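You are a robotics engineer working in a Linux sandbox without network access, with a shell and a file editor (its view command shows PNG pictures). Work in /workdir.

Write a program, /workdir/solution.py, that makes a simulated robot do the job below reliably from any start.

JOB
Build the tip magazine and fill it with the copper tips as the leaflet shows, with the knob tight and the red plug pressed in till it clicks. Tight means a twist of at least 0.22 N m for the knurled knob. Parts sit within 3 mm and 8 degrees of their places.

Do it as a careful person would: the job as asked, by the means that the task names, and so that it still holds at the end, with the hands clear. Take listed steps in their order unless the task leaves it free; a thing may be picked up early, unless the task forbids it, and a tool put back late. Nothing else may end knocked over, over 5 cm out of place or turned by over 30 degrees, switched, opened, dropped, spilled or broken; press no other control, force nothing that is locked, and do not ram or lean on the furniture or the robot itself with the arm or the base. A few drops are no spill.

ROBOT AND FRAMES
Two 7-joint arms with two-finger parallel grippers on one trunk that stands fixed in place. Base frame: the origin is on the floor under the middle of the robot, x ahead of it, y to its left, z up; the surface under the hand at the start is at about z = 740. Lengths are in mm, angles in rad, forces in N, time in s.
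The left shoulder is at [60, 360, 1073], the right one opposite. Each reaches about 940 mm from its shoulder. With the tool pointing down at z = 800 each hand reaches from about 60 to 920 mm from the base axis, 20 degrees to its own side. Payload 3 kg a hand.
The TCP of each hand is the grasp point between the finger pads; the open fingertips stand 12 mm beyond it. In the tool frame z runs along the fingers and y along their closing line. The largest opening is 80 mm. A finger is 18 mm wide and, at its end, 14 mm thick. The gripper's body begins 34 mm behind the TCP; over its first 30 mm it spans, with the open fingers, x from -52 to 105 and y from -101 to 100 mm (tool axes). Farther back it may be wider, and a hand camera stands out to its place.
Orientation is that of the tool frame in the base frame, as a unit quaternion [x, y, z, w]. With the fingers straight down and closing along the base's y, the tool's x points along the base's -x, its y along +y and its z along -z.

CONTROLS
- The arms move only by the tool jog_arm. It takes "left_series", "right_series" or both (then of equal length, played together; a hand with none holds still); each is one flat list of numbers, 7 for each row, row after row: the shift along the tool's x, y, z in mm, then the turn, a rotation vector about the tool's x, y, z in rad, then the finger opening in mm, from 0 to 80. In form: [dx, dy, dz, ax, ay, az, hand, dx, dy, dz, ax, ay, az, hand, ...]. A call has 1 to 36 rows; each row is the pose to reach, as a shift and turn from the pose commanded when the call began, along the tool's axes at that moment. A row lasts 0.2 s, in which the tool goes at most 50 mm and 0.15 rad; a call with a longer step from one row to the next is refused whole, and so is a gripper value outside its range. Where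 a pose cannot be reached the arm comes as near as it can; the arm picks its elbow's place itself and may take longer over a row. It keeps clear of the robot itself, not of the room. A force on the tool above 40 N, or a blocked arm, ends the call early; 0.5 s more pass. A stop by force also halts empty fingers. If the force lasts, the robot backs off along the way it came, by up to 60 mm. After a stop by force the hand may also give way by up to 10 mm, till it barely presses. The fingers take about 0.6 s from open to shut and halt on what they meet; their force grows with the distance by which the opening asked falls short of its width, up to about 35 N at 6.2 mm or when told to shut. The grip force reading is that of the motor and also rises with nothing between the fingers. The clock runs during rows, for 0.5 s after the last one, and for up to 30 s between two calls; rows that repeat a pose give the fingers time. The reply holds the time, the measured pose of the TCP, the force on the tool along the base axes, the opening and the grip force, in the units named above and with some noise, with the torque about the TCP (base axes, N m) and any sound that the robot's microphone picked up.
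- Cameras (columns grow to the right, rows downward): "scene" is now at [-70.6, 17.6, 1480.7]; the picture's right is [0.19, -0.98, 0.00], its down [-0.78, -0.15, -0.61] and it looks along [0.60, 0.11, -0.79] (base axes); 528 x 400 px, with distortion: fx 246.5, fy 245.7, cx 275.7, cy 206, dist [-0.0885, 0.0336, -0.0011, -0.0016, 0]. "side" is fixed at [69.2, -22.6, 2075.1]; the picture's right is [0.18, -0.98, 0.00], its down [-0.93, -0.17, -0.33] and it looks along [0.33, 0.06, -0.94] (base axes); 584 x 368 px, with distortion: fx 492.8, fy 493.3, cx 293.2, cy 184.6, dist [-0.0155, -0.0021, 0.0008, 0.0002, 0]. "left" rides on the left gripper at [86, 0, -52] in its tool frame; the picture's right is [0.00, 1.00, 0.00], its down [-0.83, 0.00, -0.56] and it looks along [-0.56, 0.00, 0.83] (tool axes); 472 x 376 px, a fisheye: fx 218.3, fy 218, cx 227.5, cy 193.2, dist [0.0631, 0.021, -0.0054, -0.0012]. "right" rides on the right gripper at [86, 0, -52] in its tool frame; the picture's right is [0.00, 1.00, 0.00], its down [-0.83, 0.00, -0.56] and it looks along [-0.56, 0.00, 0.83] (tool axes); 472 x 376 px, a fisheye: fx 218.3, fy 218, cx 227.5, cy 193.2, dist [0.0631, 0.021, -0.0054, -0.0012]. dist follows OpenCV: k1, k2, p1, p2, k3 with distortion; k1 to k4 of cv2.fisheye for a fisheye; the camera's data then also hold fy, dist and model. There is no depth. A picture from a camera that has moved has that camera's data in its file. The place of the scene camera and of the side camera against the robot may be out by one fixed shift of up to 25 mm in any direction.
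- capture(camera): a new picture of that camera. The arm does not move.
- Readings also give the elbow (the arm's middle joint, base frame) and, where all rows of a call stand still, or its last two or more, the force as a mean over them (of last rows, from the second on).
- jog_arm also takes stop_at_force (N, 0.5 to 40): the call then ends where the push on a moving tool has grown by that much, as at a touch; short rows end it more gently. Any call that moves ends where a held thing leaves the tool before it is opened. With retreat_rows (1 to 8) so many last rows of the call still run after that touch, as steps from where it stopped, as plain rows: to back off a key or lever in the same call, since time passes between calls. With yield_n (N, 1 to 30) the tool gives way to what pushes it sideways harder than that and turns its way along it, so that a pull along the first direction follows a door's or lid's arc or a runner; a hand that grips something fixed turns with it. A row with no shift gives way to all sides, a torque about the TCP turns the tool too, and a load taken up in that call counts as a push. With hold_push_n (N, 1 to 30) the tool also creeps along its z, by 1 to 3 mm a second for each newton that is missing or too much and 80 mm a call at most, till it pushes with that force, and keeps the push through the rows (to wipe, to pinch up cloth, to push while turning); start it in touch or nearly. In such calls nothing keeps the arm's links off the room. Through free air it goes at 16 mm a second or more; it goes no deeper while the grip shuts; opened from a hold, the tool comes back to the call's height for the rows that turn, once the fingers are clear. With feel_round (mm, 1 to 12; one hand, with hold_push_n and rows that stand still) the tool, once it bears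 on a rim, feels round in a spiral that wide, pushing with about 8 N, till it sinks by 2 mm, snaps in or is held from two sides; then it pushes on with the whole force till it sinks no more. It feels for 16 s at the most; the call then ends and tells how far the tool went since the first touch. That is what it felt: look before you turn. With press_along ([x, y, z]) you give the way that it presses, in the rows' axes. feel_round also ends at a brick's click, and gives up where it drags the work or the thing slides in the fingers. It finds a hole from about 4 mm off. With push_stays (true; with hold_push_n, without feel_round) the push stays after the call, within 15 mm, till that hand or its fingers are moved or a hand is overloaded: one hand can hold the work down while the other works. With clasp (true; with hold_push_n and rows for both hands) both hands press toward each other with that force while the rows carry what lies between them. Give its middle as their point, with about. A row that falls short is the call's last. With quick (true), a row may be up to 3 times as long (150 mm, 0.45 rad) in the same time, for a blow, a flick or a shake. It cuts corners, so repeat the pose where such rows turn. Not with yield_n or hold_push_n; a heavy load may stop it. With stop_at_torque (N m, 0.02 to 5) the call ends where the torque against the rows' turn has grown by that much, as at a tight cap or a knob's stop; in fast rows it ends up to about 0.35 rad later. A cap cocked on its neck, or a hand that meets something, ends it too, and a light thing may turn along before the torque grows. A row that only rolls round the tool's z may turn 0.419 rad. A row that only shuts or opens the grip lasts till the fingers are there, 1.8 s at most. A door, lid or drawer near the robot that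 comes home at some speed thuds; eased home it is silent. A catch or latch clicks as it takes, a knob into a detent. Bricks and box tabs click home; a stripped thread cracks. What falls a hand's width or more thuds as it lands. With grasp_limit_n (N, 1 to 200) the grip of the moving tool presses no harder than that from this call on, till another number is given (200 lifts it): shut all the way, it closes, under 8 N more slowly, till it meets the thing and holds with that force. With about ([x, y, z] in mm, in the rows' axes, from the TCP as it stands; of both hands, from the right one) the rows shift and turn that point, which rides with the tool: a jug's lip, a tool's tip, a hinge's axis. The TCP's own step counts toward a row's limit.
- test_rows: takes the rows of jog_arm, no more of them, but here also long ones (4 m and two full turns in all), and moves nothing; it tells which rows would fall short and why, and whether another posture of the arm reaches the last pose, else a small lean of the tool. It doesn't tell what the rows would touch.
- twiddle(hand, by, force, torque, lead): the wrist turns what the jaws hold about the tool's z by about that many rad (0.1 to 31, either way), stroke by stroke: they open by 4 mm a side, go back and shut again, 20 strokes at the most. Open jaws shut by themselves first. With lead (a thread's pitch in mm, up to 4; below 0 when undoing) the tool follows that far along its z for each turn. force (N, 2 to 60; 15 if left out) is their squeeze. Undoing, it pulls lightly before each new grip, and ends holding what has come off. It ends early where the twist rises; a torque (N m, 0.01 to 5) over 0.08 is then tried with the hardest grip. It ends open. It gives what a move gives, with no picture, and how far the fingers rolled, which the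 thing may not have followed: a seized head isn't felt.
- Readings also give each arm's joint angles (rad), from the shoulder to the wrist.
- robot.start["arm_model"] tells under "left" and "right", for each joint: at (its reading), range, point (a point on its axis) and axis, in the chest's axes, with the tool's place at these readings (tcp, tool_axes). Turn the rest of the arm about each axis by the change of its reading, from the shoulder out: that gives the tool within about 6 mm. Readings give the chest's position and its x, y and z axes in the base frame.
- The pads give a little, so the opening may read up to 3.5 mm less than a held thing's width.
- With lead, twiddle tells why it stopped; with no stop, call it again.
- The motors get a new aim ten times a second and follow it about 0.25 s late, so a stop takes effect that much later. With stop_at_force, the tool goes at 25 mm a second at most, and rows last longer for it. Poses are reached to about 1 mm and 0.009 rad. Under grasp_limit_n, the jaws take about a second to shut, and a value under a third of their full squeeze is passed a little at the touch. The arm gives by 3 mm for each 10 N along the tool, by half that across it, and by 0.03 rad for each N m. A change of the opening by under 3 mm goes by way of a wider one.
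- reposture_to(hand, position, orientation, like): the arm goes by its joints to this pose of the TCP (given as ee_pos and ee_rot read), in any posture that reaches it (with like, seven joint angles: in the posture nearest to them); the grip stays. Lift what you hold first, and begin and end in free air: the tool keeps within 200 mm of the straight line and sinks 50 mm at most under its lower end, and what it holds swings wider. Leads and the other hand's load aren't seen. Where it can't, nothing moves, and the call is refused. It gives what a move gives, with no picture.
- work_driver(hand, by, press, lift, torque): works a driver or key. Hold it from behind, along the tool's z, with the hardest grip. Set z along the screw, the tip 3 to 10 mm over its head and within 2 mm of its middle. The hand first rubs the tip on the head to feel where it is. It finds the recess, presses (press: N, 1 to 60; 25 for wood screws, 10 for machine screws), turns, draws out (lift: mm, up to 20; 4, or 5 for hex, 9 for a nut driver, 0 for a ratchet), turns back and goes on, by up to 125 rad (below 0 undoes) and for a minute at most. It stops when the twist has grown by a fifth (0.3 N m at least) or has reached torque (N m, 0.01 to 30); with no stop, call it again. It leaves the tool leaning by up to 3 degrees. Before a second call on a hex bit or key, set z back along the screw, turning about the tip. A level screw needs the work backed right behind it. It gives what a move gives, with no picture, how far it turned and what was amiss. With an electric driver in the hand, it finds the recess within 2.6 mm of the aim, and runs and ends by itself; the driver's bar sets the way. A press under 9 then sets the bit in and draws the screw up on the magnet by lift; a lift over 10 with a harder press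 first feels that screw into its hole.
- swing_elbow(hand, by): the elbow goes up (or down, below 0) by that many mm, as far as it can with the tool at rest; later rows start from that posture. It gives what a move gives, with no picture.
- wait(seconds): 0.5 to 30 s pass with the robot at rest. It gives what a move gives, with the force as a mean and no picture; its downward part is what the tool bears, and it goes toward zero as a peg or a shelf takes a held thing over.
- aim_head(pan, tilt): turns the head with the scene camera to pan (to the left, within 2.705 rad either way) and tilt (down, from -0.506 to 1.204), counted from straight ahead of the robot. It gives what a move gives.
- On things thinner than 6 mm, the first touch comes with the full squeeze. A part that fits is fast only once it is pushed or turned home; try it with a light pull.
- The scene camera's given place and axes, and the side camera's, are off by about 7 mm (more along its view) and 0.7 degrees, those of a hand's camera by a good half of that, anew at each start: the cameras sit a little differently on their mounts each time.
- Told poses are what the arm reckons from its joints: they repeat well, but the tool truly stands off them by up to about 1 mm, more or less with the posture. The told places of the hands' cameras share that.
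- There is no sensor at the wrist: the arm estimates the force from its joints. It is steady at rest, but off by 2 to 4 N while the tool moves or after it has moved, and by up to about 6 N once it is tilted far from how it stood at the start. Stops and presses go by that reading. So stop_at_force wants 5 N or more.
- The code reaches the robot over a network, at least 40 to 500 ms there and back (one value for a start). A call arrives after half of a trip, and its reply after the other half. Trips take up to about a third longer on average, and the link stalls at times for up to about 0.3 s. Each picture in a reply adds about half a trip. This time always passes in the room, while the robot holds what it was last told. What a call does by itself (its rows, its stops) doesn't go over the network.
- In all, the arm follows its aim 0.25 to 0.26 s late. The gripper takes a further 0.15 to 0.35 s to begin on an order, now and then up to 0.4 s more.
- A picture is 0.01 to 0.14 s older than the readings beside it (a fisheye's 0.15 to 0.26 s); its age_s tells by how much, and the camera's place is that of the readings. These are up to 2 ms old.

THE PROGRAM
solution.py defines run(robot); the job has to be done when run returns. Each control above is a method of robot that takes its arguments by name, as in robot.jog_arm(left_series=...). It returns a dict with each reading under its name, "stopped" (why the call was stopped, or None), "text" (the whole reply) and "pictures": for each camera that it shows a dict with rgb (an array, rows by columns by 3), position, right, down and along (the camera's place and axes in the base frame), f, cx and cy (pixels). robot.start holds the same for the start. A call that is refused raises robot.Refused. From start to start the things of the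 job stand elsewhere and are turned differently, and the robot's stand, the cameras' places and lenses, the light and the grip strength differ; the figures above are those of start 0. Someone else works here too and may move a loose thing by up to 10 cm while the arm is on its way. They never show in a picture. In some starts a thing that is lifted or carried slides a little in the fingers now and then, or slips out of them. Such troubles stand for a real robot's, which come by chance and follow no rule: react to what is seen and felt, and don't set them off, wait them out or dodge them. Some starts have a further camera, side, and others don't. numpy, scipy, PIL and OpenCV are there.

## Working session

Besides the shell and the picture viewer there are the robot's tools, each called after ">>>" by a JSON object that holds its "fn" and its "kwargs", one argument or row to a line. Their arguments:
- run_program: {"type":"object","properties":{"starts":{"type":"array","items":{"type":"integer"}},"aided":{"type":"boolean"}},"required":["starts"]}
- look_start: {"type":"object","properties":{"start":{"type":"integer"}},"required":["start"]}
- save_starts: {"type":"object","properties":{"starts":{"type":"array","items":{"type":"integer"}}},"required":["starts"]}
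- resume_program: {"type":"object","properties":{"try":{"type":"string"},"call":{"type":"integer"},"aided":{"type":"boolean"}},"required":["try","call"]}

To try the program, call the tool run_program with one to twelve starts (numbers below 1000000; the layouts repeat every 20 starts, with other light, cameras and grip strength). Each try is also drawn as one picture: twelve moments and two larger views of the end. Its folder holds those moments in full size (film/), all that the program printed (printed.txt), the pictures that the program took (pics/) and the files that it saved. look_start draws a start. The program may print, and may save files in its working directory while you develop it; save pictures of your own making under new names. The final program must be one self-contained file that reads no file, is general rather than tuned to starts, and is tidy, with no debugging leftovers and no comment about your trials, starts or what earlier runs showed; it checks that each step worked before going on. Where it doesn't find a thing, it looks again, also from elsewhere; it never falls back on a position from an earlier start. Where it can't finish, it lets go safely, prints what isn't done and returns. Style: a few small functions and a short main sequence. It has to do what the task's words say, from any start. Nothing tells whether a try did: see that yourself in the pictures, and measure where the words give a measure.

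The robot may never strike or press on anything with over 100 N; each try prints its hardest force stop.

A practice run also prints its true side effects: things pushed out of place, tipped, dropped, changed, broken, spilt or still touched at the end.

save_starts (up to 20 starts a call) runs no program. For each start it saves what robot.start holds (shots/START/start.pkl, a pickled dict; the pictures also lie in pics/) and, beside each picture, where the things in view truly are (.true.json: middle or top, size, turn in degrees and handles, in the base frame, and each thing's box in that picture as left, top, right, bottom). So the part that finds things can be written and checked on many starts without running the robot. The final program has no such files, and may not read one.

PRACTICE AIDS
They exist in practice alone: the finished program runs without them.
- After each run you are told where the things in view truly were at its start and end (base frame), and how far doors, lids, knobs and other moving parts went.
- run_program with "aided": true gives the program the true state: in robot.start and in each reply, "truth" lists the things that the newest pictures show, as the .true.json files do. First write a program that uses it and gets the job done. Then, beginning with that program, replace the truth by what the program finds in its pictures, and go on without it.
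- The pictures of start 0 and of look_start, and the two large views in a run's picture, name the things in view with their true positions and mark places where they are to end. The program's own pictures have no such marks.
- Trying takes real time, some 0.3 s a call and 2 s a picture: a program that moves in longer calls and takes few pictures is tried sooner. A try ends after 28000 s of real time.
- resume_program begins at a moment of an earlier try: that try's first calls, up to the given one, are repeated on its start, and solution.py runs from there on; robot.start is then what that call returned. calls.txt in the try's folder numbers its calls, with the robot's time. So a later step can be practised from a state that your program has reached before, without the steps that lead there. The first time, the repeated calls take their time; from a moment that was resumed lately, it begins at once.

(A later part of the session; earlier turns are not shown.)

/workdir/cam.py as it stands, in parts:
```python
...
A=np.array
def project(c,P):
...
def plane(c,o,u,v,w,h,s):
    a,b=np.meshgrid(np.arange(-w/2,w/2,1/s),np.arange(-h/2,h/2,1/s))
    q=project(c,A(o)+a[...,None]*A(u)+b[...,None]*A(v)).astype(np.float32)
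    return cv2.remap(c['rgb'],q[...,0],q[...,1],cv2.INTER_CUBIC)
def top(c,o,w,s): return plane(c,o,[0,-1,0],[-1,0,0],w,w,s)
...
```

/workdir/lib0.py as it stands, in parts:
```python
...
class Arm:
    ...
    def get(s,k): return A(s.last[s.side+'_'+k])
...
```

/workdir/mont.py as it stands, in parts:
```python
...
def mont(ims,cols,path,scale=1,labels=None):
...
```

View /workdir/v/a.png

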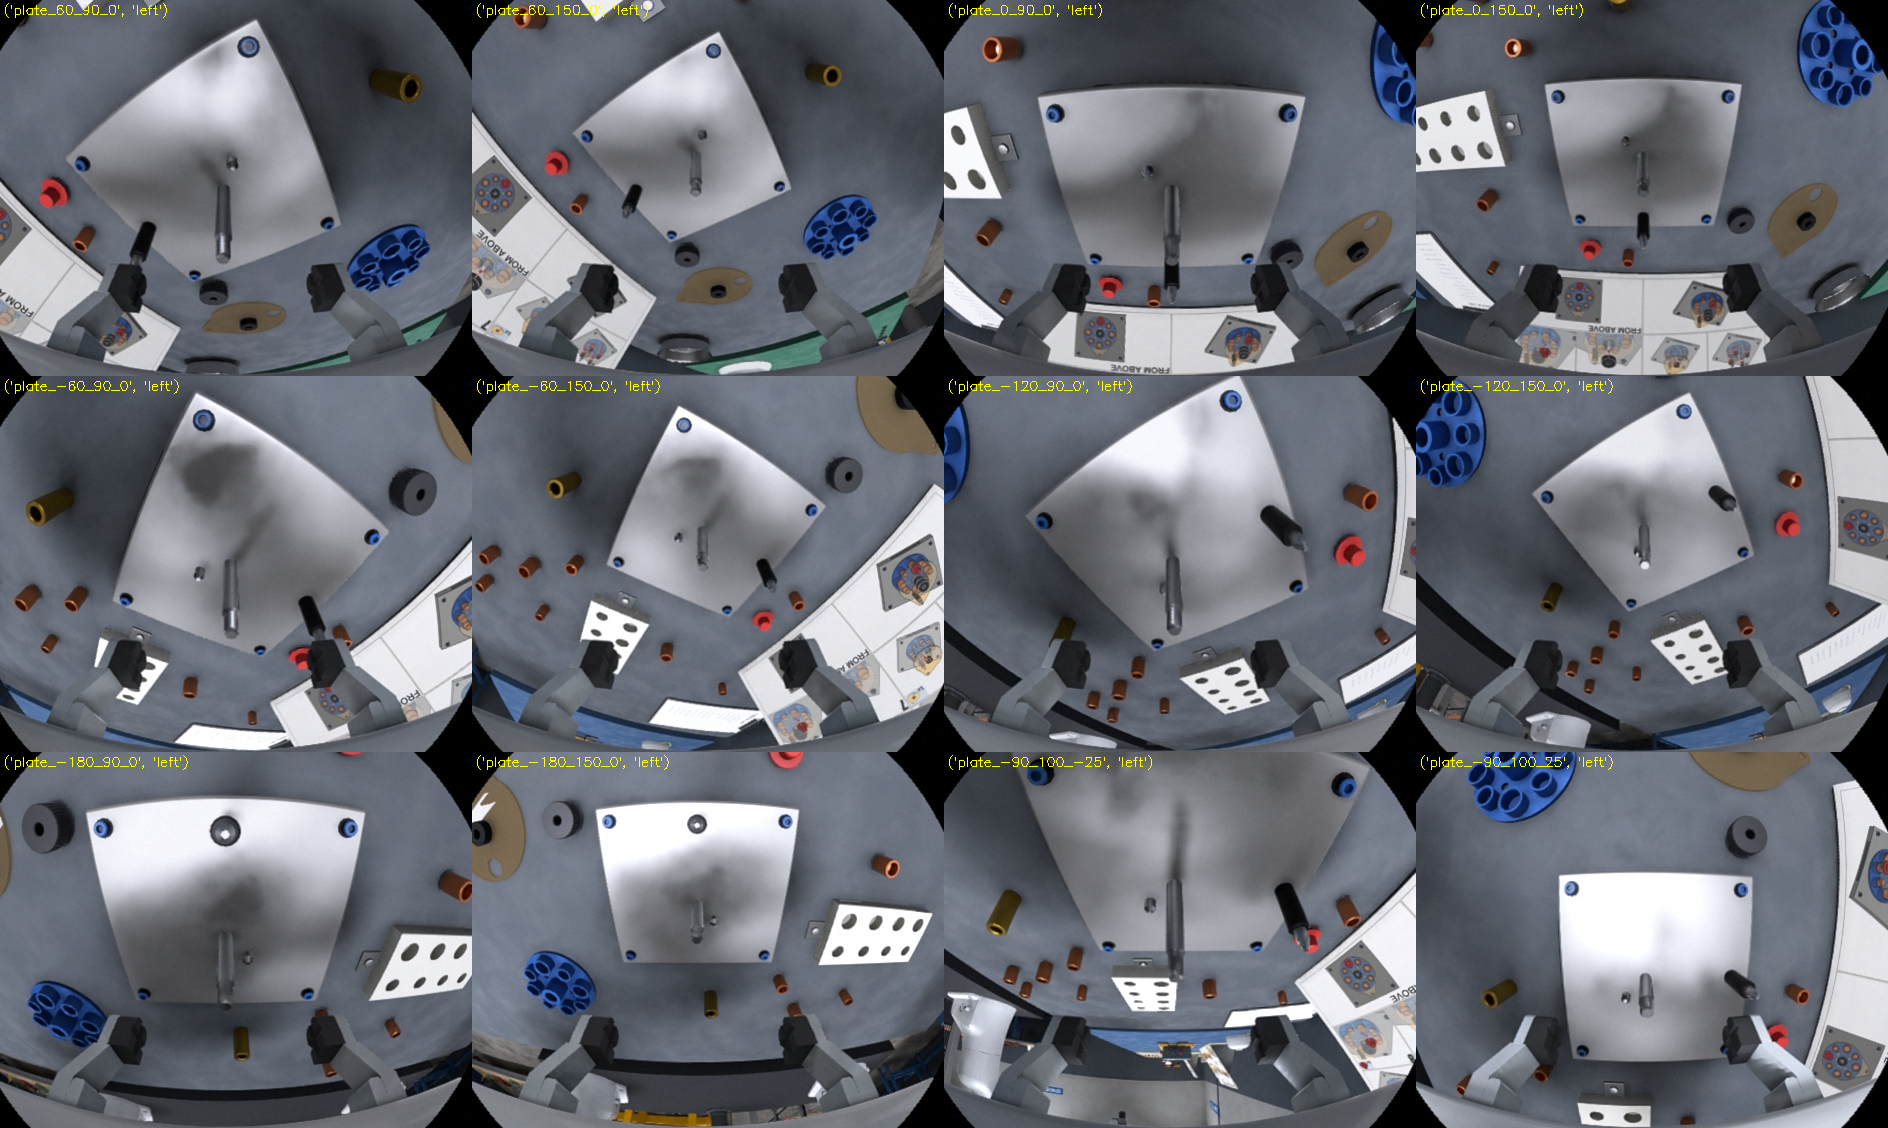

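```bash
cd /workdir; cat >> cam.py <<'E'
from scipy.spatial.transform import Rotation as Rot
def corr(c,m):
    R=np.stack([c['right'],c['down'],c['along']],1); d=dict(c)
    d['position']=c['position']+R@m[:3]
    R=R@Rot.from_rotvec(A(m[3:6])/100).as_matrix()
    d['right'],d['down'],d['along']=R.T
    if len(m)>6: d['f']=c['f']*(1+m[6]/100); d['fy']=c['fy']*(1+m[6]/100); d['cx']=c['cx']+m[7]; d['cy']=c['cy']+m[8]
    return d
E
cat > ba.py <<'E'
import pickle
from cam import *; from mont import mont
from scipy.optimize import least_squares
np.set_printoptions(precision=2,suppress=True,linewidth=150)
O=pickle.load(open('runs/004_start0/out.pkl','rb'))
B0=A([[575+a*75,70+b*75,757] for a in(-1,1) for b in(-1,1)],float)+[8,0,0]
M={}
for side in('left','right'):
    obs=[]
    for n,s,c,r,t in O:
        if s!=side or not n.startswith('plate'): continue
        im=c['rgb'].astype(float); b=(im[...,2]-im[...,0])/(im[...,2]+im[...,0]+20)
        N,lab,st,cen=cv2.connectedComponentsWithStats((b>0.22).astype(np.uint8))
        for i,P in enumerate(B0):
            q=project(c,P); d=np.linalg.norm(cen-q,axis=1)+1e3*((st[:,4]<8)|(st[:,4]>500)); j=d.argmin()
            if d[j]<25: obs.append((c,i,cen[j],n))
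    for ex in (0,3):
      def res(x): return np.concatenate([project(corr(c,x[12:]),x[:12].reshape(4,3)[i])-q for c,i,q,n in obs])
      r=least_squares(res,np.r_[B0.ravel(),np.zeros(6+ex)],loss='soft_l1',f_scale=.5)
      B=r.x[:12].reshape(4,3)
      print(side,len(obs),r.x[12:],np.median(abs(r.fun)),r.fun.std()); print(B.ravel(),B.mean(0),[round(np.linalg.norm(B[i]-B[j]),2) for i,j in((0,1),(2,3),(0,2),(1,3))], np.degrees(np.arctan2(*(B[2]+B[3]-B[0]-B[1])[1::-1])))
      if not ex: M[side]=r.x[12:]
pickle.dump(M,open('M0.pkl','wb'))
E
python3 ba.py
```

```text
left 56 [ 0.21 -1.09  4.98  0.15  0.57  0.14] 0.17843790521678926 0.36510193736233515
[517.03  -3.69 760.4  516.86 144.69 760.48 656.02  -3.57 760.12 655.76 145.06 760.48] [586.42  70.62 760.37] [np.float64(148.38), np.float64(148.62), np.float64(138.99), np.float64(138.9)] 0.1011522621191148
left 56 [-0.06 -2.09  5.7   1.52  0.13  0.14 -0.67 -1.24 -3.73] 0.14912535096335944 0.3587573606818086
[516.64  -4.22 759.84 516.5  145.19 759.98 656.53  -3.98 759.75 656.31 145.53 760.04] [586.49  70.63 759.9 ] [np.float64(149.4), np.float64(149.51), np.float64(139.89), np.float64(139.81)] 0.1191433551538741
right 54 [-1.59  2.26  6.06 -0.44 -0.12 -0.43] 0.21592624207644917 0.6782470629223815
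[518.05  -3.45 759.87 518.09 145.25 760.3  657.03  -3.39 760.49 656.95 145.16 760.69] [587.53  70.89 760.34] [np.float64(148.7), np.float64(148.54), np.float64(138.99), np.float64(138.86)] -0.005788154647991164
right 54 [-1.93  0.73  7.22  1.5  -0.73 -0.38 -1.04 -1.62 -5.41] 0.19742974100625332 0.6783429168657199
[517.47  -4.12 759.11 517.63 145.87 759.66 657.83  -4.18 759.86 657.81 145.82 760.1 ] [587.68  70.85 759.68] [np.float64(150.0), np.float64(150.0), np.float64(140.37), np.float64(140.18)] -0.023886329954519614
```

```bash
cd /workdir; cat > dims.py <<'E'
import pickle
from cam import *; from mont import mont
from scipy.optimize import least_squares
np.set_printoptions(precision=2,suppress=True,linewidth=150)
def outline(tubes,lines,eye,n=24):
    P=[];T=[];a=np.arange(n)*2*np.pi/n; ring=np.c_[np.cos(a),np.sin(a),0*a]; tan=np.c_[-np.sin(a),np.cos(a),0*a]
    for x,y,ro,ri,z0,z1,fl in tubes:
        for r,z,k in((ro,z1,'t'),(ri,z1,'i'),(ro,z0,'b')):
            if k in fl: P.append(ring*r+[x,y,z]);T.append(tan)
        if 's' in fl:
            d=eye[:2]-[x,y]; b=np.arctan2(d[1],d[0]); h=np.arccos(min(1,ro/np.linalg.norm(d)))
            for s in(-1,1):
                z=z0+(z1-z0)*np.linspace(.15,.85,6); P.append(np.c_[0*z+x+ro*np.cos(b+s*h),0*z+y+ro*np.sin(b+s*h),z]);T.append(np.tile([0,0,1.],(6,1)))
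    for p,q in lines:
        p,q=A(p,float),A(q,float); P.append(p+np.linspace(.03,.97,30)[:,None]*(q-p)); T.append(np.tile((q-p)/np.linalg.norm(q-p),(30,1)))
    return np.vstack(P),np.vstack(T)
def visible(tubes,P,eye):
    ok=np.ones(len(P),bool); D=eye-P
    for x,y,ro,ri,z0,z1,fl in tubes:
        t0=np.clip((z0+.2-P[:,2])/D[:,2],0,1); t1=np.clip((z1-.2-P[:,2])/D[:,2],0,1)
        o=P[:,:2]-[x,y]; t=np.clip(-(o*D[:,:2]).sum(1)/(D[:,:2]**2).sum(1),t0,t1)
        ok&=~((t1>t0)&(np.linalg.norm(o+t[:,None]*D[:,:2],axis=1)<ro-.2))
    return ok
def toW(pose,P): return P@Rot.from_rotvec([0,0,np.radians(pose[3])]).as_matrix().T+pose[:3]
def toO(pose,P): return (P-pose[:3])@Rot.from_rotvec([0,0,np.radians(pose[3])]).as_matrix()
def edges(c,q,nrm,rng):
    im=cv2.GaussianBlur(c['rgb'].astype(np.float32),(0,0),.6)
    s=np.arange(-rng-1,rng+1.01,.25); Q=(q[:,None]+s[None,:,None]*nrm[:,None]).astype(np.float32)
    v=cv2.remap(im,Q[...,0],Q[...,1],cv2.INTER_CUBIC)
    g=np.linalg.norm(v[:,4:]-v[:,:-4],axis=2); s=s[2:-2]
    pk=(g[:,1:-1]>=g[:,2:])&(g[:,1:-1]>g[:,:-2])
    sc=g[:,1:-1]*pk*np.exp(-.5*(s[1:-1]/rng*1.3)**2); j=sc.argmax(1)+1; i=np.arange(len(q))
    off=s[j]+.25*.5*(g[i,j-1]-g[i,j+1])/np.minimum(g[i,j-1]-2*g[i,j]+g[i,j+1],-1e-6)
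    w=np.clip((g[i,j]-4)/15,0,1)*(sc.max(1)>0)
    return np.where(w>0,off,0),w
def fit(cams,make,par,free,rngs=(4,3,2,1.5,1.5),draw=None,zoom=None):
    par=dict(par)
    def mount(p): return A([p.get('m%d'%i,0) for i in range(9)])
    def pose(p,k): return A([p['x']+p.get(f'dx{k}',0),p['y']+p.get(f'dy{k}',0),p['z']+p.get(f'dz{k}',0),p['yaw']])
    def pts(p,c,k):
        c=corr(c,mount(p)); po=pose(p,k); tu,li=make(p); eye=toO(po,c['position']); P,T=outline(tu,li,eye)
        return c,po,tu,eye,P,T
    for rng in rngs:
        obs=[]
        for k,c0 in enumerate(cams):
            c,po,tu,eye,P,T=pts(par,c0,k); q=project(c,toW(po,P)); t=project(c,toW(po,P+.1*T))-q; t/=np.linalg.norm(t,axis=1)[:,None]+1e-12; n=np.c_[-t[:,1],t[:,0]]
            ok=visible(tu,P,eye)&(q[:,1]>4)&(q[:,1]<350)&(q[:,0]>4)&(q[:,0]<466)&~((q[:,1]>255)&(abs(q[:,0]-228)>70))
            off,w=edges(c,q,n,rng); obs.append((q+off[:,None]*n,n,w*ok))
        def res(x):
            p={**par,**dict(zip(free,x))}; r=[]
            for k,(c0,(q,n,w)) in enumerate(zip(cams,obs)):
                c,po,tu,eye,P,T=pts(p,c0,k); r.append((((project(c,toW(po,P))-q)*n).sum(1)*w)[w>0])
            return np.concatenate(r+[[0.5*p[k] for k in free if k[:2] in('dx','dy','dz')]])
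        r=least_squares(res,[par.get(k,0) for k in free],loss='cauchy',f_scale=.3 if rng<2.5 else 1,max_nfev=12)
        par.update(zip(free,r.x))
    print('med',np.median(abs(r.fun)).round(3),len(r.fun),{k:round(float(par[k]),2) for k in free})
    if draw:
        ims=[]
        for k,(c0,(q_,n,w)) in enumerate(list(zip(cams,obs))[:6]):
            c,po,tu,eye,P,T=pts(par,c0,k); q=project(c,toW(po,P))[visible(tu,P,eye)]
            lo=np.maximum(q.min(0)-8,0).astype(int); hi=(q.max(0)+8).astype(int); S=zoom or max(2,int(560/max(hi-lo)))
            im=cv2.resize(c['rgb'][lo[1]:hi[1],lo[0]:hi[0]],None,fx=S,fy=S,interpolation=cv2.INTER_CUBIC)
            im=(255*(im/255)**.7).astype(np.uint8)
            for u in q: cv2.circle(im,tuple((((u-lo+.5)*S-.5)*8).astype(int)),6,(0,255,0),-1,cv2.LINE_AA,3)
            ims.append(im)
        mont(ims,3,draw)
    return par
E
python3 - <<'E'
from dims import *
M=pickle.load(open('M0.pkl','rb'))
o={(n,s):corr(p,M[s]) for n,s,p,r,t in pickle.load(open('runs/004_start0/out.pkl','rb'))}
def grid(im,w,h,s,st=10):
    for k in np.arange(-100,101,st):
        cv2.line(im,(int((w/2+k)*s),0),(int((w/2+k)*s),25 if k==0 else 10),(255,255,0),1);cv2.line(im,(0,int((h/2+k)*s)),(25 if k==0 else 10,int((h/2+k)*s)),(255,255,0),1)
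    return im
ims=[grid(top(o['plate_-90_100_25','left'],[586.5,70.6,756],200,4),200,200,4),grid(plane(o['plate_-90_100_-25','left'],[616.5,70.6,786],[1,0,0],[0,0,-1],110,100,8),110,100,8)]
mont(ims,2,'v/a.png')
E
```

```text
(no output)
```

View /workdir/v/a.png

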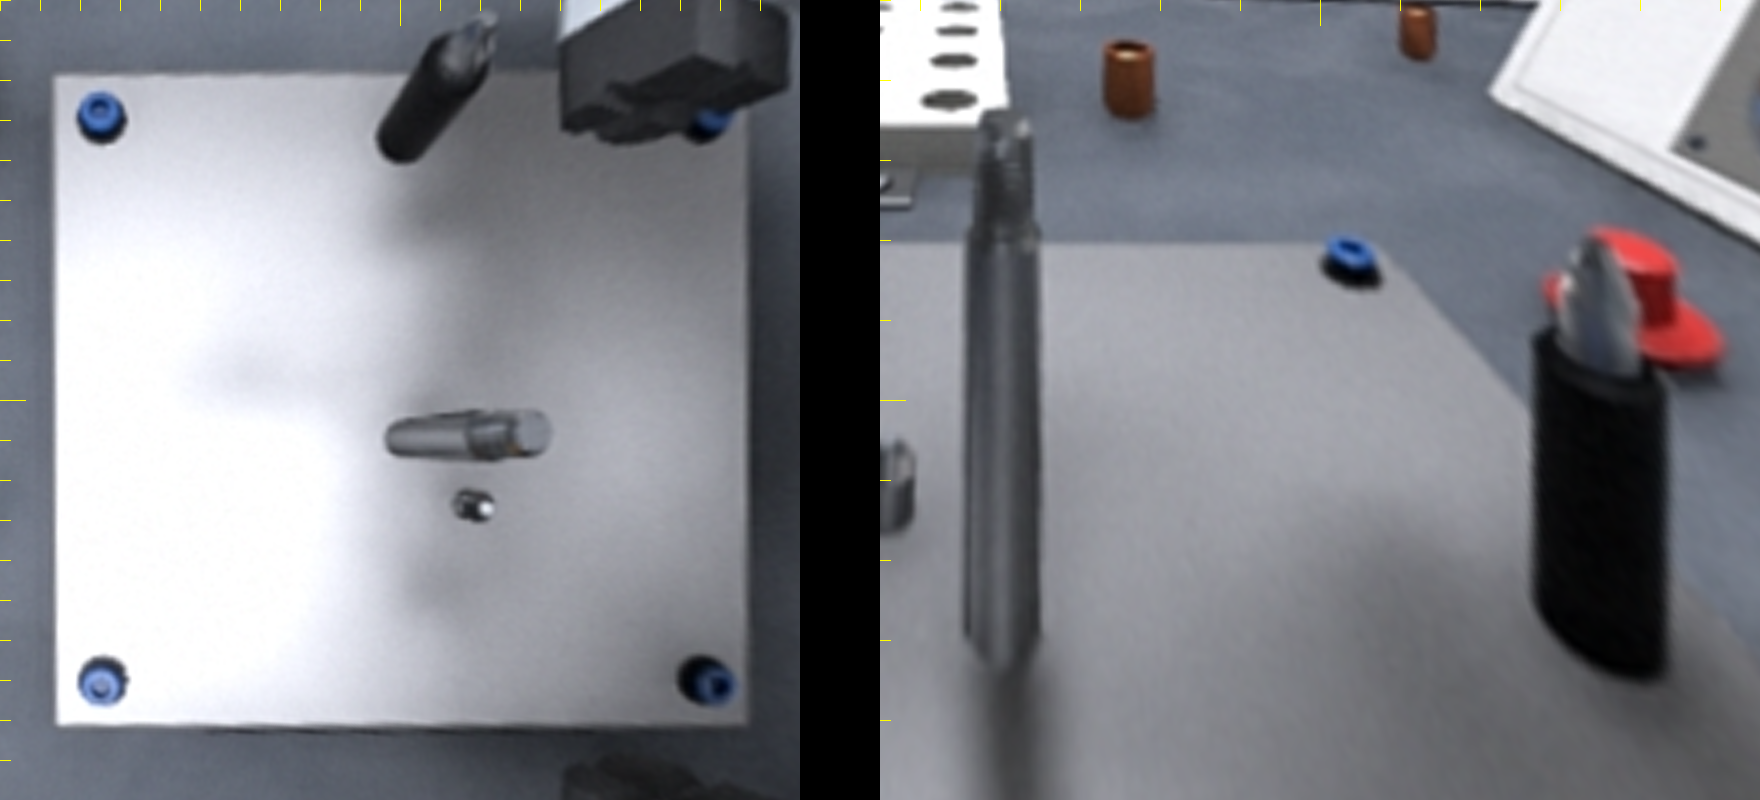

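```bash
cd /workdir; cat > d1.py <<'E'
from dims import *
M=pickle.load(open('M0.pkl','rb'))
O=pickle.load(open('runs/004_start0/out.pkl','rb'))
def make(p):
    cx=p['off']
    tu=[(0,0,p['sr'],0,0,p['sh'],'sb'),(0,0,p['tr'],0,p['sh'],p['th'],'st'),(p['px'],0,p['pr'],0,0,p['ph'],'sbt'),(-p['ix'],-p['iy'],p['ir'],0,0,5,'sb')]
    for a in(-1,1):
        for b in(-1,1):
            tu+=[(cx+a*p['bx'],b*p['by'],p['wr'],0,0,p['wh'],'t'),(cx+a*p['bx'],b*p['by'],p['br'],0,0,p['bh'],'t')]
    C=[(cx+a*p['hx'],b*p['hy'],p['ez']) for a,b in((-1,-1),(1,-1),(1,1),(-1,1))]
    return tu,[(C[i-1],C[i]) for i in range(4)]
M1={}
for side in('left','right'):
    cams=[c for n,s,c,r,t in O if s==side and n.startswith('plate')]
    par=dict(x=576.5+(side=='right'),y=70.7,z=755,yaw=0,off=10,sr=5,sh=50,tr=4,th=66,px=75,pr=6,ph=38,ix=17,iy=17,ir=3,bx=70,by=75,wr=6,wh=.5,br=4.5,bh=5,hx=80,hy=85,ez=0,**{f'm{i}':v for i,v in enumerate(M[side])})
    free=[k for k in par if k not in('wh',)]
    par=fit(cams,make,par,free,rngs=(4,3,2))
    par=fit(cams,make,par,free+[f'd{a}{k}' for a in 'xyz' for k in range(len(cams))],rngs=(2,1.5),draw='v/a.png')
    M1[side]=A([par[f'm{i}'] for i in range(6)])
    par=fit(cams,make,par,free+['m6','m7','m8'],rngs=(1.5,))
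pickle.dump(M1,open('M1.pkl','wb'))
E
time python3 d1.py
```

```text
med 0.237 5378 {'x': 576.87, 'y': 70.72, 'z': 755.01, 'yaw': -0.02, 'off': 9.78, 'sr': 4.79, 'sh': -39.34, 'tr': 3.13, 'th': 65.44, 'px': 75.91, 'pr': 6.5, 'ph': 37.25, 'ix': 16.63, 'iy': 16.59, 'ir': 3.82, 'bx': 70.77, 'by': 75.69, 'wr': 6.27, 'br': 6.33, 'bh': 1.0, 'hx': 82.54, 'hy': 87.53, 'ez': -0.41, 'm0': 0.34, 'm1': -2.08, 'm2': 3.6, 'm3': 0.18, 'm4': 0.5, 'm5': 0.32}
med 0.193 5811 {'x': 576.82, 'y': 70.72, 'z': 754.69, 'yaw': 0.13, 'off': 9.88, 'sr': 4.72, 'sh': -1395.62, 'tr': 2.98, 'th': 66.01, 'px': 76.31, 'pr': 6.56, 'ph': 37.4, 'ix': 16.66, 'iy': 16.68, 'ir': 3.87, 'bx': 71.17, 'by': 76.11, 'wr': 6.36, 'br': 6.36, 'bh': 0.45, 'hx': 82.9, 'hy': 87.9, 'ez': -0.36, 'm0': 0.07, 'm1': -2.01, 'm2': 3.03, 'm3': 0.27, 'm4': 0.66, 'm5': 0.08, 'dx0': 0.0, 'dx1': -0.04, 'dx2': 0.01, 'dx3': -0.1, 'dx4': -0.02, 'dx5': -0.06, 'dx6': -0.03, 'dx7': -0.09, 'dx8': -0.05, 'dx9': 0.18, 'dx10': -0.02, 'dx11': 0.19, 'dx12': -0.15, 'dx13': 0.24, 'dy0': 0.19, 'dy1': 0.1, 'dy2': -0.15, 'dy3': 0.03, 'dy4': -0.39, 'dy5': 0.21, 'dy6': -0.03, 'dy7': 0.1, 'dy8': -0.17, 'dy9': 0.18, 'dy10': -0.32, 'dy11': 0.03, 'dy12': -0.05, 'dy13': 0.12, 'dz0': -0.18, 'dz1': -0.19, 'dz2': 0.17, 'dz3': 0.13, 'dz4': 0.14, 'dz5': 0.03, 'dz6': -0.2, 'dz7': -0.22, 'dz8': -0.01, 'dz9': -0.04, 'dz10': 0.06, 'dz11': 0.34, 'dz12': -0.32, 'dz13': 0.32}
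med 0.19 5586 {'x': 576.82, 'y': 70.72, 'z': 754.65, 'yaw': 0.12, 'off': 9.9, 'sr': 4.76, 'sh': 45.37, 'tr': 2.99, 'th': 65.97, 'px': 76.36, 'pr': 6.57, 'ph': 37.31, 'ix': 16.66, 'iy': 16.68, 'ir': 3.87, 'bx': 71.2, 'by': 76.15, 'wr': 6.37, 'br': 6.35, 'bh': 0.4, 'hx': 82.95, 'hy': 87.95, 'ez': -0.41, 'm0': -0.01, 'm1': -2.11, 'm2': 3.02, 'm3': 0.47, 'm4': 0.35, 'm5': 0.07, 'm6': 0.01, 'm7': -0.76, 'm8': -0.5}
med 0.267 5554 {'x': 578.01, 'y': 70.9, 'z': 755.12, 'yaw': 0.06, 'off': 9.88, 'sr': 4.77, 'sh': 52.73, 'tr': 3.77, 'th': 64.79, 'px': 76.02, 'pr': 6.37, 'ph': 37.6, 'ix': 16.52, 'iy': 16.62, 'ir': 3.86, 'bx': 70.91, 'by': 75.93, 'wr': 6.26, 'br': 4.77, 'bh': 4.53, 'hx': 82.64, 'hy': 87.62, 'ez': -0.28, 'm0': -1.71, 'm1': 1.16, 'm2': 4.49, 'm3': -0.49, 'm4': -0.05, 'm5': -0.45}
med 0.222 5586 {'x': 577.85, 'y': 70.92, 'z': 754.84, 'yaw': -0.02, 'off': 10.05, 'sr': 4.78, 'sh': 34.8, 'tr': 3.78, 'th': 64.7, 'px': 76.3, 'pr': 6.46, 'ph': 37.86, 'ix': 16.5, 'iy': 16.74, 'ir': 3.88, 'bx': 71.03, 'by': 76.07, 'wr': 6.29, 'br': 4.62, 'bh': 4.37, 'hx': 82.81, 'hy': 87.83, 'ez': -0.37, 'm0': -1.47, 'm1': 1.16, 'm2': 4.45, 'm3': -0.42, 'm4': -0.19, 'm5': -0.34, 'dx0': 0.16, 'dx1': 0.07, 'dx2': -0.21, 'dx3': -0.17, 'dx4': 0.22, 'dx5': 0.04, 'dx6': -0.12, 'dx7': 0.09, 'dx8': -0.21, 'dx9': 0.01, 'dx10': 0.14, 'dx11': 0.18, 'dx12': -0.18, 'dx13': -0.04, 'dy0': -0.08, 'dy1': 0.07, 'dy2': 0.27, 'dy3': -0.07, 'dy4': 0.1, 'dy5': -0.05, 'dy6': 0.13, 'dy7': 0.21, 'dy8': -0.19, 'dy9': -0.07, 'dy10': -0.13, 'dy11': -0.21, 'dy12': 0.21, 'dy13': -0.16, 'dz0': 0.01, 'dz1': 0.02, 'dz2': 0.05, 'dz3': 0.16, 'dz4': -0.05, 'dz5': -0.04, 'dz6': -0.08, 'dz7': -0.24, 'dz8': -0.1, 'dz9': -0.44, 'dz10': 0.23, 'dz11': 0.07, 'dz12': 0.17, 'dz13': 0.11}
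med 0.221 5557 {'x': 577.85, 'y': 70.92, 'z': 754.75, 'yaw': -0.04, 'off': 10.07, 'sr': 4.78, 'sh': 40.49, 'tr': 3.81, 'th': 64.57, 'px': 76.38, 'pr': 6.47, 'ph': 37.86, 'ix': 16.53, 'iy': 16.75, 'ir': 3.89, 'bx': 71.09, 'by': 76.14, 'wr': 6.3, 'br': 4.59, 'bh': 4.36, 'hx': 82.9, 'hy': 87.92, 'ez': -0.39, 'm0': -1.54, 'm1': 0.97, 'm2': 4.55, 'm3': -0.12, 'm4': -0.62, 'm5': -0.34, 'm6': -0.07, 'm7': -1.02, 'm8': -0.79}
real	0m28.305s
user	0m38.203s
sys	0m0.123s
```

View /workdir/v/a.png

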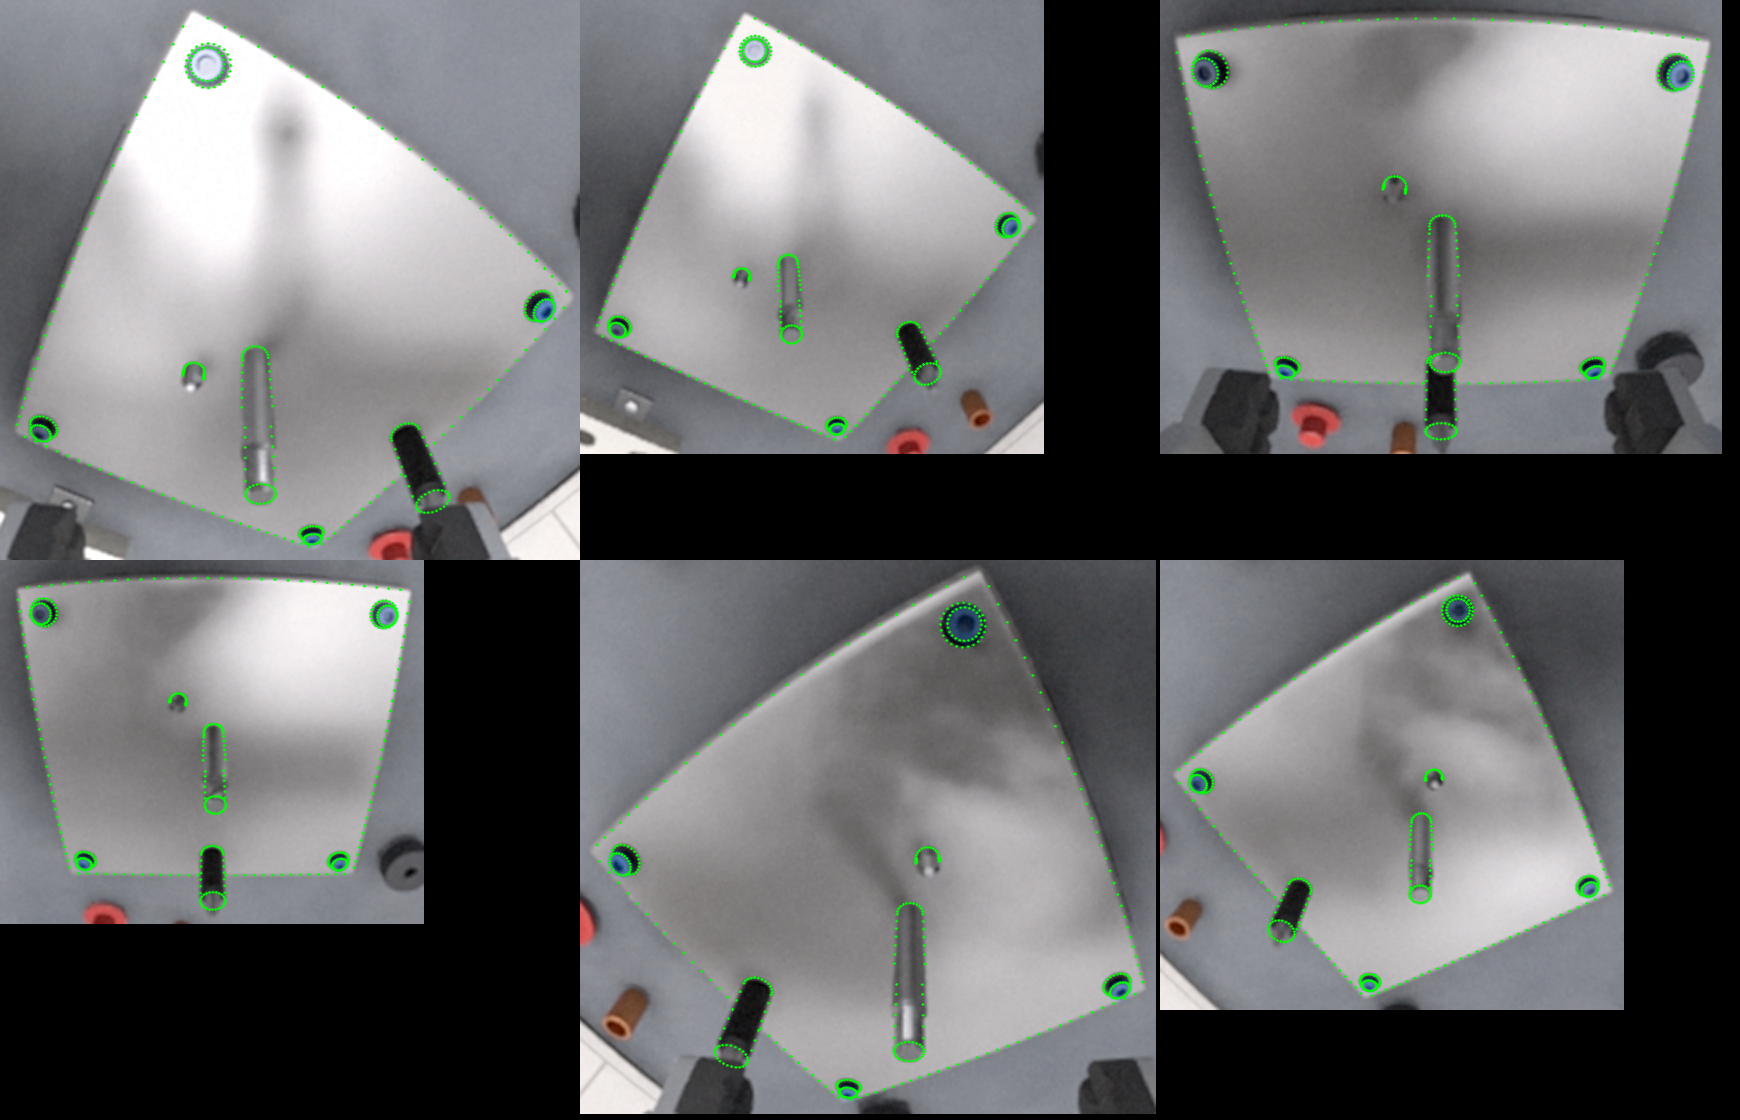

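```bash
cd /workdir; cat > d2.py <<'E'
import dims
from dims import *
M=pickle.load(open('M1.pkl','rb'))
O=pickle.load(open('runs/004_start0/out.pkl','rb'))
def make(p):
    cx=10
    tu=[(0,0,p['sr'],0,0,48,'sb'),(0,0,p['tr'],0,52,p['th'],'st'),(p['px'],0,p['pr'],0,0,p['ph'],'sbt'),(-p['ix'],-p['ix'],p['ir'],0,0,5,'sb')]
    for a in(-1,1):
        for b in(-1,1):
            tu+=[(cx+a*p['bx'],b*p['by'],p['wr'],0,0,p['wh'],'t'),(cx+a*p['bx'],b*p['by'],4.8,0,0,4.5,'')]
    C=[(cx+a*p['hx'],b*p['hy'],p['ez']) for a,b in((-1,-1),(1,-1),(1,1),(-1,1))]
    return tu,[(C[i-1],C[i]) for i in range(4)]
M2={}
for gam in (2.2,1):
  for side in('left','right'):
    cams=[{**c,'rgb':255*(c['rgb']/255.)**gam*(2 if gam>1 else 1)} for n,s,c,r,t in O if s==side and n.startswith('plate')]
    par=dict(x=576.8+(side=='right'),y=70.8,z=755,yaw=0,sr=5,tr=4,th=65,px=76,pr=6.5,ph=37.5,ix=16.6,ir=3.9,bx=71,by=76,wr=6.3,wh=.5,hx=83,hy=88,ez=0,**{f'm{i}':v for i,v in enumerate(M[side])})
    free=list(par); par.update(m7=-.5,m8=-.5)
    par=fit(cams,make,par,free,rngs=(3,2,2,2))
    M2[side]=A([par.get(f'm{i}',0) for i in range(9)])
    par=fit(cams,make,par,free+['m7','m8'],rngs=(2,))
pickle.dump(M2,open('M2.pkl','wb'))
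E
time python3 d2.py
cat > d3.py <<'E'
from dims import *
M=pickle.load(open('M2.pkl','rb'))
O=[(n,corr(c,M[s])) for n,s,c,r,t in pickle.load(open('runs/004_start0/out.pkl','rb'))]
O+=[(n,corr(c,M['right' if n.split('_')[0] in('tip','tip2','rack','plug') else 'left'])) for n,c,t in pickle.load(open('runs/003_start0/out.pkl','rb'))]
def cams(k): return [c for n,c in O if n.startswith(k+'_')]
def drum(p):
    tu=[(0,0,p['R'],0,0,p['t'],'t'),(0,0,p['hr'],p['hi'],p['t'],p['hh'],'tis')]
    for k in range(8):
        a=k*np.pi/4; s='LS'[k%2]
        tu.append((p['pr']*np.cos(a),p['pr']*np.sin(a),p[s+'o'],p[s+'i'],p['t'],p[s+'h'],'tisb'))
        if k%2: tu.append((p['ir']*np.cos(a),p['ir']*np.sin(a),p['ii'],0,0,p['t'],'t'))
    return tu,[]
def cover(p):
    return [(0,0,p['R'],0,0,p['t'],'t'),(0,0,p['hr'],p['hi'],p['t'],p['hh'],'tisb'),(-p['wx'],0,p['wr'],0,0,p['t'],'t'),(p['nx'],0,p['nr'],0,0,p['t'],'t')],[((p['ax'],s*42,p['t']),(p['bx'],s*10,p['t'])) for s in(-1,1)]
if __name__=='__main__':
  par=dict(x=454,y=276,z=740,yaw=3,R=57,t=5,hr=14,hi=9.5,hh=32,pr=42,Lo=13,Li=11,Lh=18,So=11,Si=9,Sh=18,ir=23.5,ii=4.3)
  fit(cams('drum'),drum,par,[k for k in par if k!='z'],rngs=(4,3,2,2,2),draw='v/a.png')
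  par=dict(x=675.5,y=308,z=740,yaw=1,R=59,t=4,hr=14,hi=6,hh=16,wx=42,wr=12,nx=76,nr=4,ax=45,bx=80)
  fit(cams('cover'),cover,par,[k for k in par if k!='z'],rngs=(5,4,3,2,2,2),draw='v/b.png')
E
python3 d3.py
```

```text
med 0.214 4244 {'x': 576.67, 'y': 70.7, 'z': 755.98, 'yaw': -0.02, 'sr': 4.91, 'tr': 3.93, 'th': 63.61, 'px': 75.75, 'pr': 6.96, 'ph': 33.3, 'ix': 16.51, 'ir': 4.09, 'bx': 70.69, 'by': 75.61, 'wr': 6.54, 'wh': -0.51, 'hx': 82.24, 'hy': 87.21, 'ez': -1.09, 'm0': 0.13, 'm1': -1.92, 'm2': 3.66, 'm3': 0.41, 'm4': 0.36, 'm5': 0.32}
med 0.211 4245 {'x': 576.67, 'y': 70.7, 'z': 755.94, 'yaw': -0.02, 'sr': 4.91, 'tr': 3.93, 'th': 63.62, 'px': 75.76, 'pr': 6.96, 'ph': 33.28, 'ix': 16.51, 'ir': 4.09, 'bx': 70.7, 'by': 75.62, 'wr': 6.54, 'wh': -0.49, 'hx': 82.25, 'hy': 87.24, 'ez': -1.08, 'm0': 0.1, 'm1': -1.97, 'm2': 3.66, 'm3': 0.48, 'm4': 0.17, 'm5': 0.31, 'm7': -0.97, 'm8': -0.68}
med 0.194 4280 {'x': 577.91, 'y': 70.89, 'z': 755.9, 'yaw': 0.05, 'sr': 4.94, 'tr': 3.97, 'th': 63.1, 'px': 75.9, 'pr': 6.92, 'ph': 33.33, 'ix': 16.52, 'ir': 4.13, 'bx': 70.87, 'by': 75.88, 'wr': 6.53, 'wh': -0.58, 'hx': 82.32, 'hy': 87.34, 'ez': -0.93, 'm0': -1.65, 'm1': 1.2, 'm2': 4.54, 'm3': -0.26, 'm4': -0.3, 'm5': -0.48}
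med 0.192 4275 {'x': 577.93, 'y': 70.89, 'z': 755.76, 'yaw': 0.05, 'sr': 4.94, 'tr': 3.99, 'th': 63.06, 'px': 75.99, 'pr': 6.94, 'ph': 33.38, 'ix': 16.54, 'ir': 4.13, 'bx': 70.95, 'by': 75.96, 'wr': 6.54, 'wh': -0.54, 'hx': 82.42, 'hy': 87.46, 'ez': -0.94, 'm0': -1.76, 'm1': 1.0, 'm2': 4.49, 'm3': 0.06, 'm4': -0.67, 'm5': -0.49, 'm7': -1.42, 'm8': -1.35}
med 0.227 4292 {'x': 576.69, 'y': 70.7, 'z': 755.59, 'yaw': -0.01, 'sr': 4.79, 'tr': 3.79, 'th': 63.91, 'px': 76.04, 'pr': 6.55, 'ph': 36.69, 'ix': 16.5, 'ir': 3.89, 'bx': 70.84, 'by': 75.77, 'wr': 6.3, 'wh': -0.25, 'hx': 82.6, 'hy': 87.59, 'ez': -1.09, 'm0': 0.13, 'm1': -2.03, 'm2': 3.61, 'm3': 0.45, 'm4': 0.37, 'm5': 0.31}
med 0.228 4294 {'x': 576.69, 'y': 70.7, 'z': 755.5, 'yaw': -0.01, 'sr': 4.79, 'tr': 3.8, 'th': 63.88, 'px': 76.11, 'pr': 6.56, 'ph': 36.69, 'ix': 16.51, 'ir': 3.9, 'bx': 70.89, 'by': 75.82, 'wr': 6.3, 'wh': -0.2, 'hx': 82.66, 'hy': 87.65, 'ez': -1.05, 'm0': 0.1, 'm1': -2.15, 'm2': 3.56, 'm3': 0.67, 'm4': 0.15, 'm5': 0.3, 'm7': -1.02, 'm8': -1.09}
med 0.219 4306 {'x': 577.94, 'y': 70.88, 'z': 755.66, 'yaw': 0.06, 'sr': 4.83, 'tr': 3.82, 'th': 63.41, 'px': 76.08, 'pr': 6.48, 'ph': 37.26, 'ix': 16.51, 'ir': 3.94, 'bx': 71.04, 'by': 76.02, 'wr': 6.25, 'wh': -0.39, 'hx': 82.84, 'hy': 87.83, 'ez': -1.19, 'm0': -1.69, 'm1': 1.27, 'm2': 4.46, 'm3': -0.14, 'm4': -0.29, 'm5': -0.48}
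med 0.215 4306 {'x': 577.95, 'y': 70.88, 'z': 755.59, 'yaw': 0.04, 'sr': 4.83, 'tr': 3.82, 'th': 63.31, 'px': 76.12, 'pr': 6.48, 'ph': 37.21, 'ix': 16.52, 'ir': 3.94, 'bx': 71.07, 'by': 76.05, 'wr': 6.26, 'wh': -0.39, 'hx': 82.88, 'hy': 87.87, 'ez': -1.21, 'm0': -1.73, 'm1': 1.1, 'm2': 4.51, 'm3': 0.13, 'm4': -0.67, 'm5': -0.47, 'm7': -1.39, 'm8': -1.22}
med 0.333 4712 {'x': 452.25, 'y': 275.63, 'yaw': 3.26, 'R': 57.83, 't': 5.93, 'hr': 14.88, 'hi': 9.53, 'hh': 32.2, 'pr': 42.89, 'Lo': 12.73, 'Li': 10.24, 'Lh': 19.83, 'So': 10.72, 'Si': 8.28, 'Sh': 19.83, 'ir': 23.47, 'ii': 4.3}
med 0.219 1166 {'x': 673.67, 'y': 308.06, 'yaw': 0.83, 'R': 60.01, 't': 4.45, 'hr': 13.7, 'hi': 6.07, 'hh': 16.28, 'wx': 42.98, 'wr': 11.78, 'nx': 75.91, 'nr': 4.38, 'ax': 39.95, 'bx': 80.52}
real	0m30.153s
user	0m47.864s
sys	0m0.118s
```

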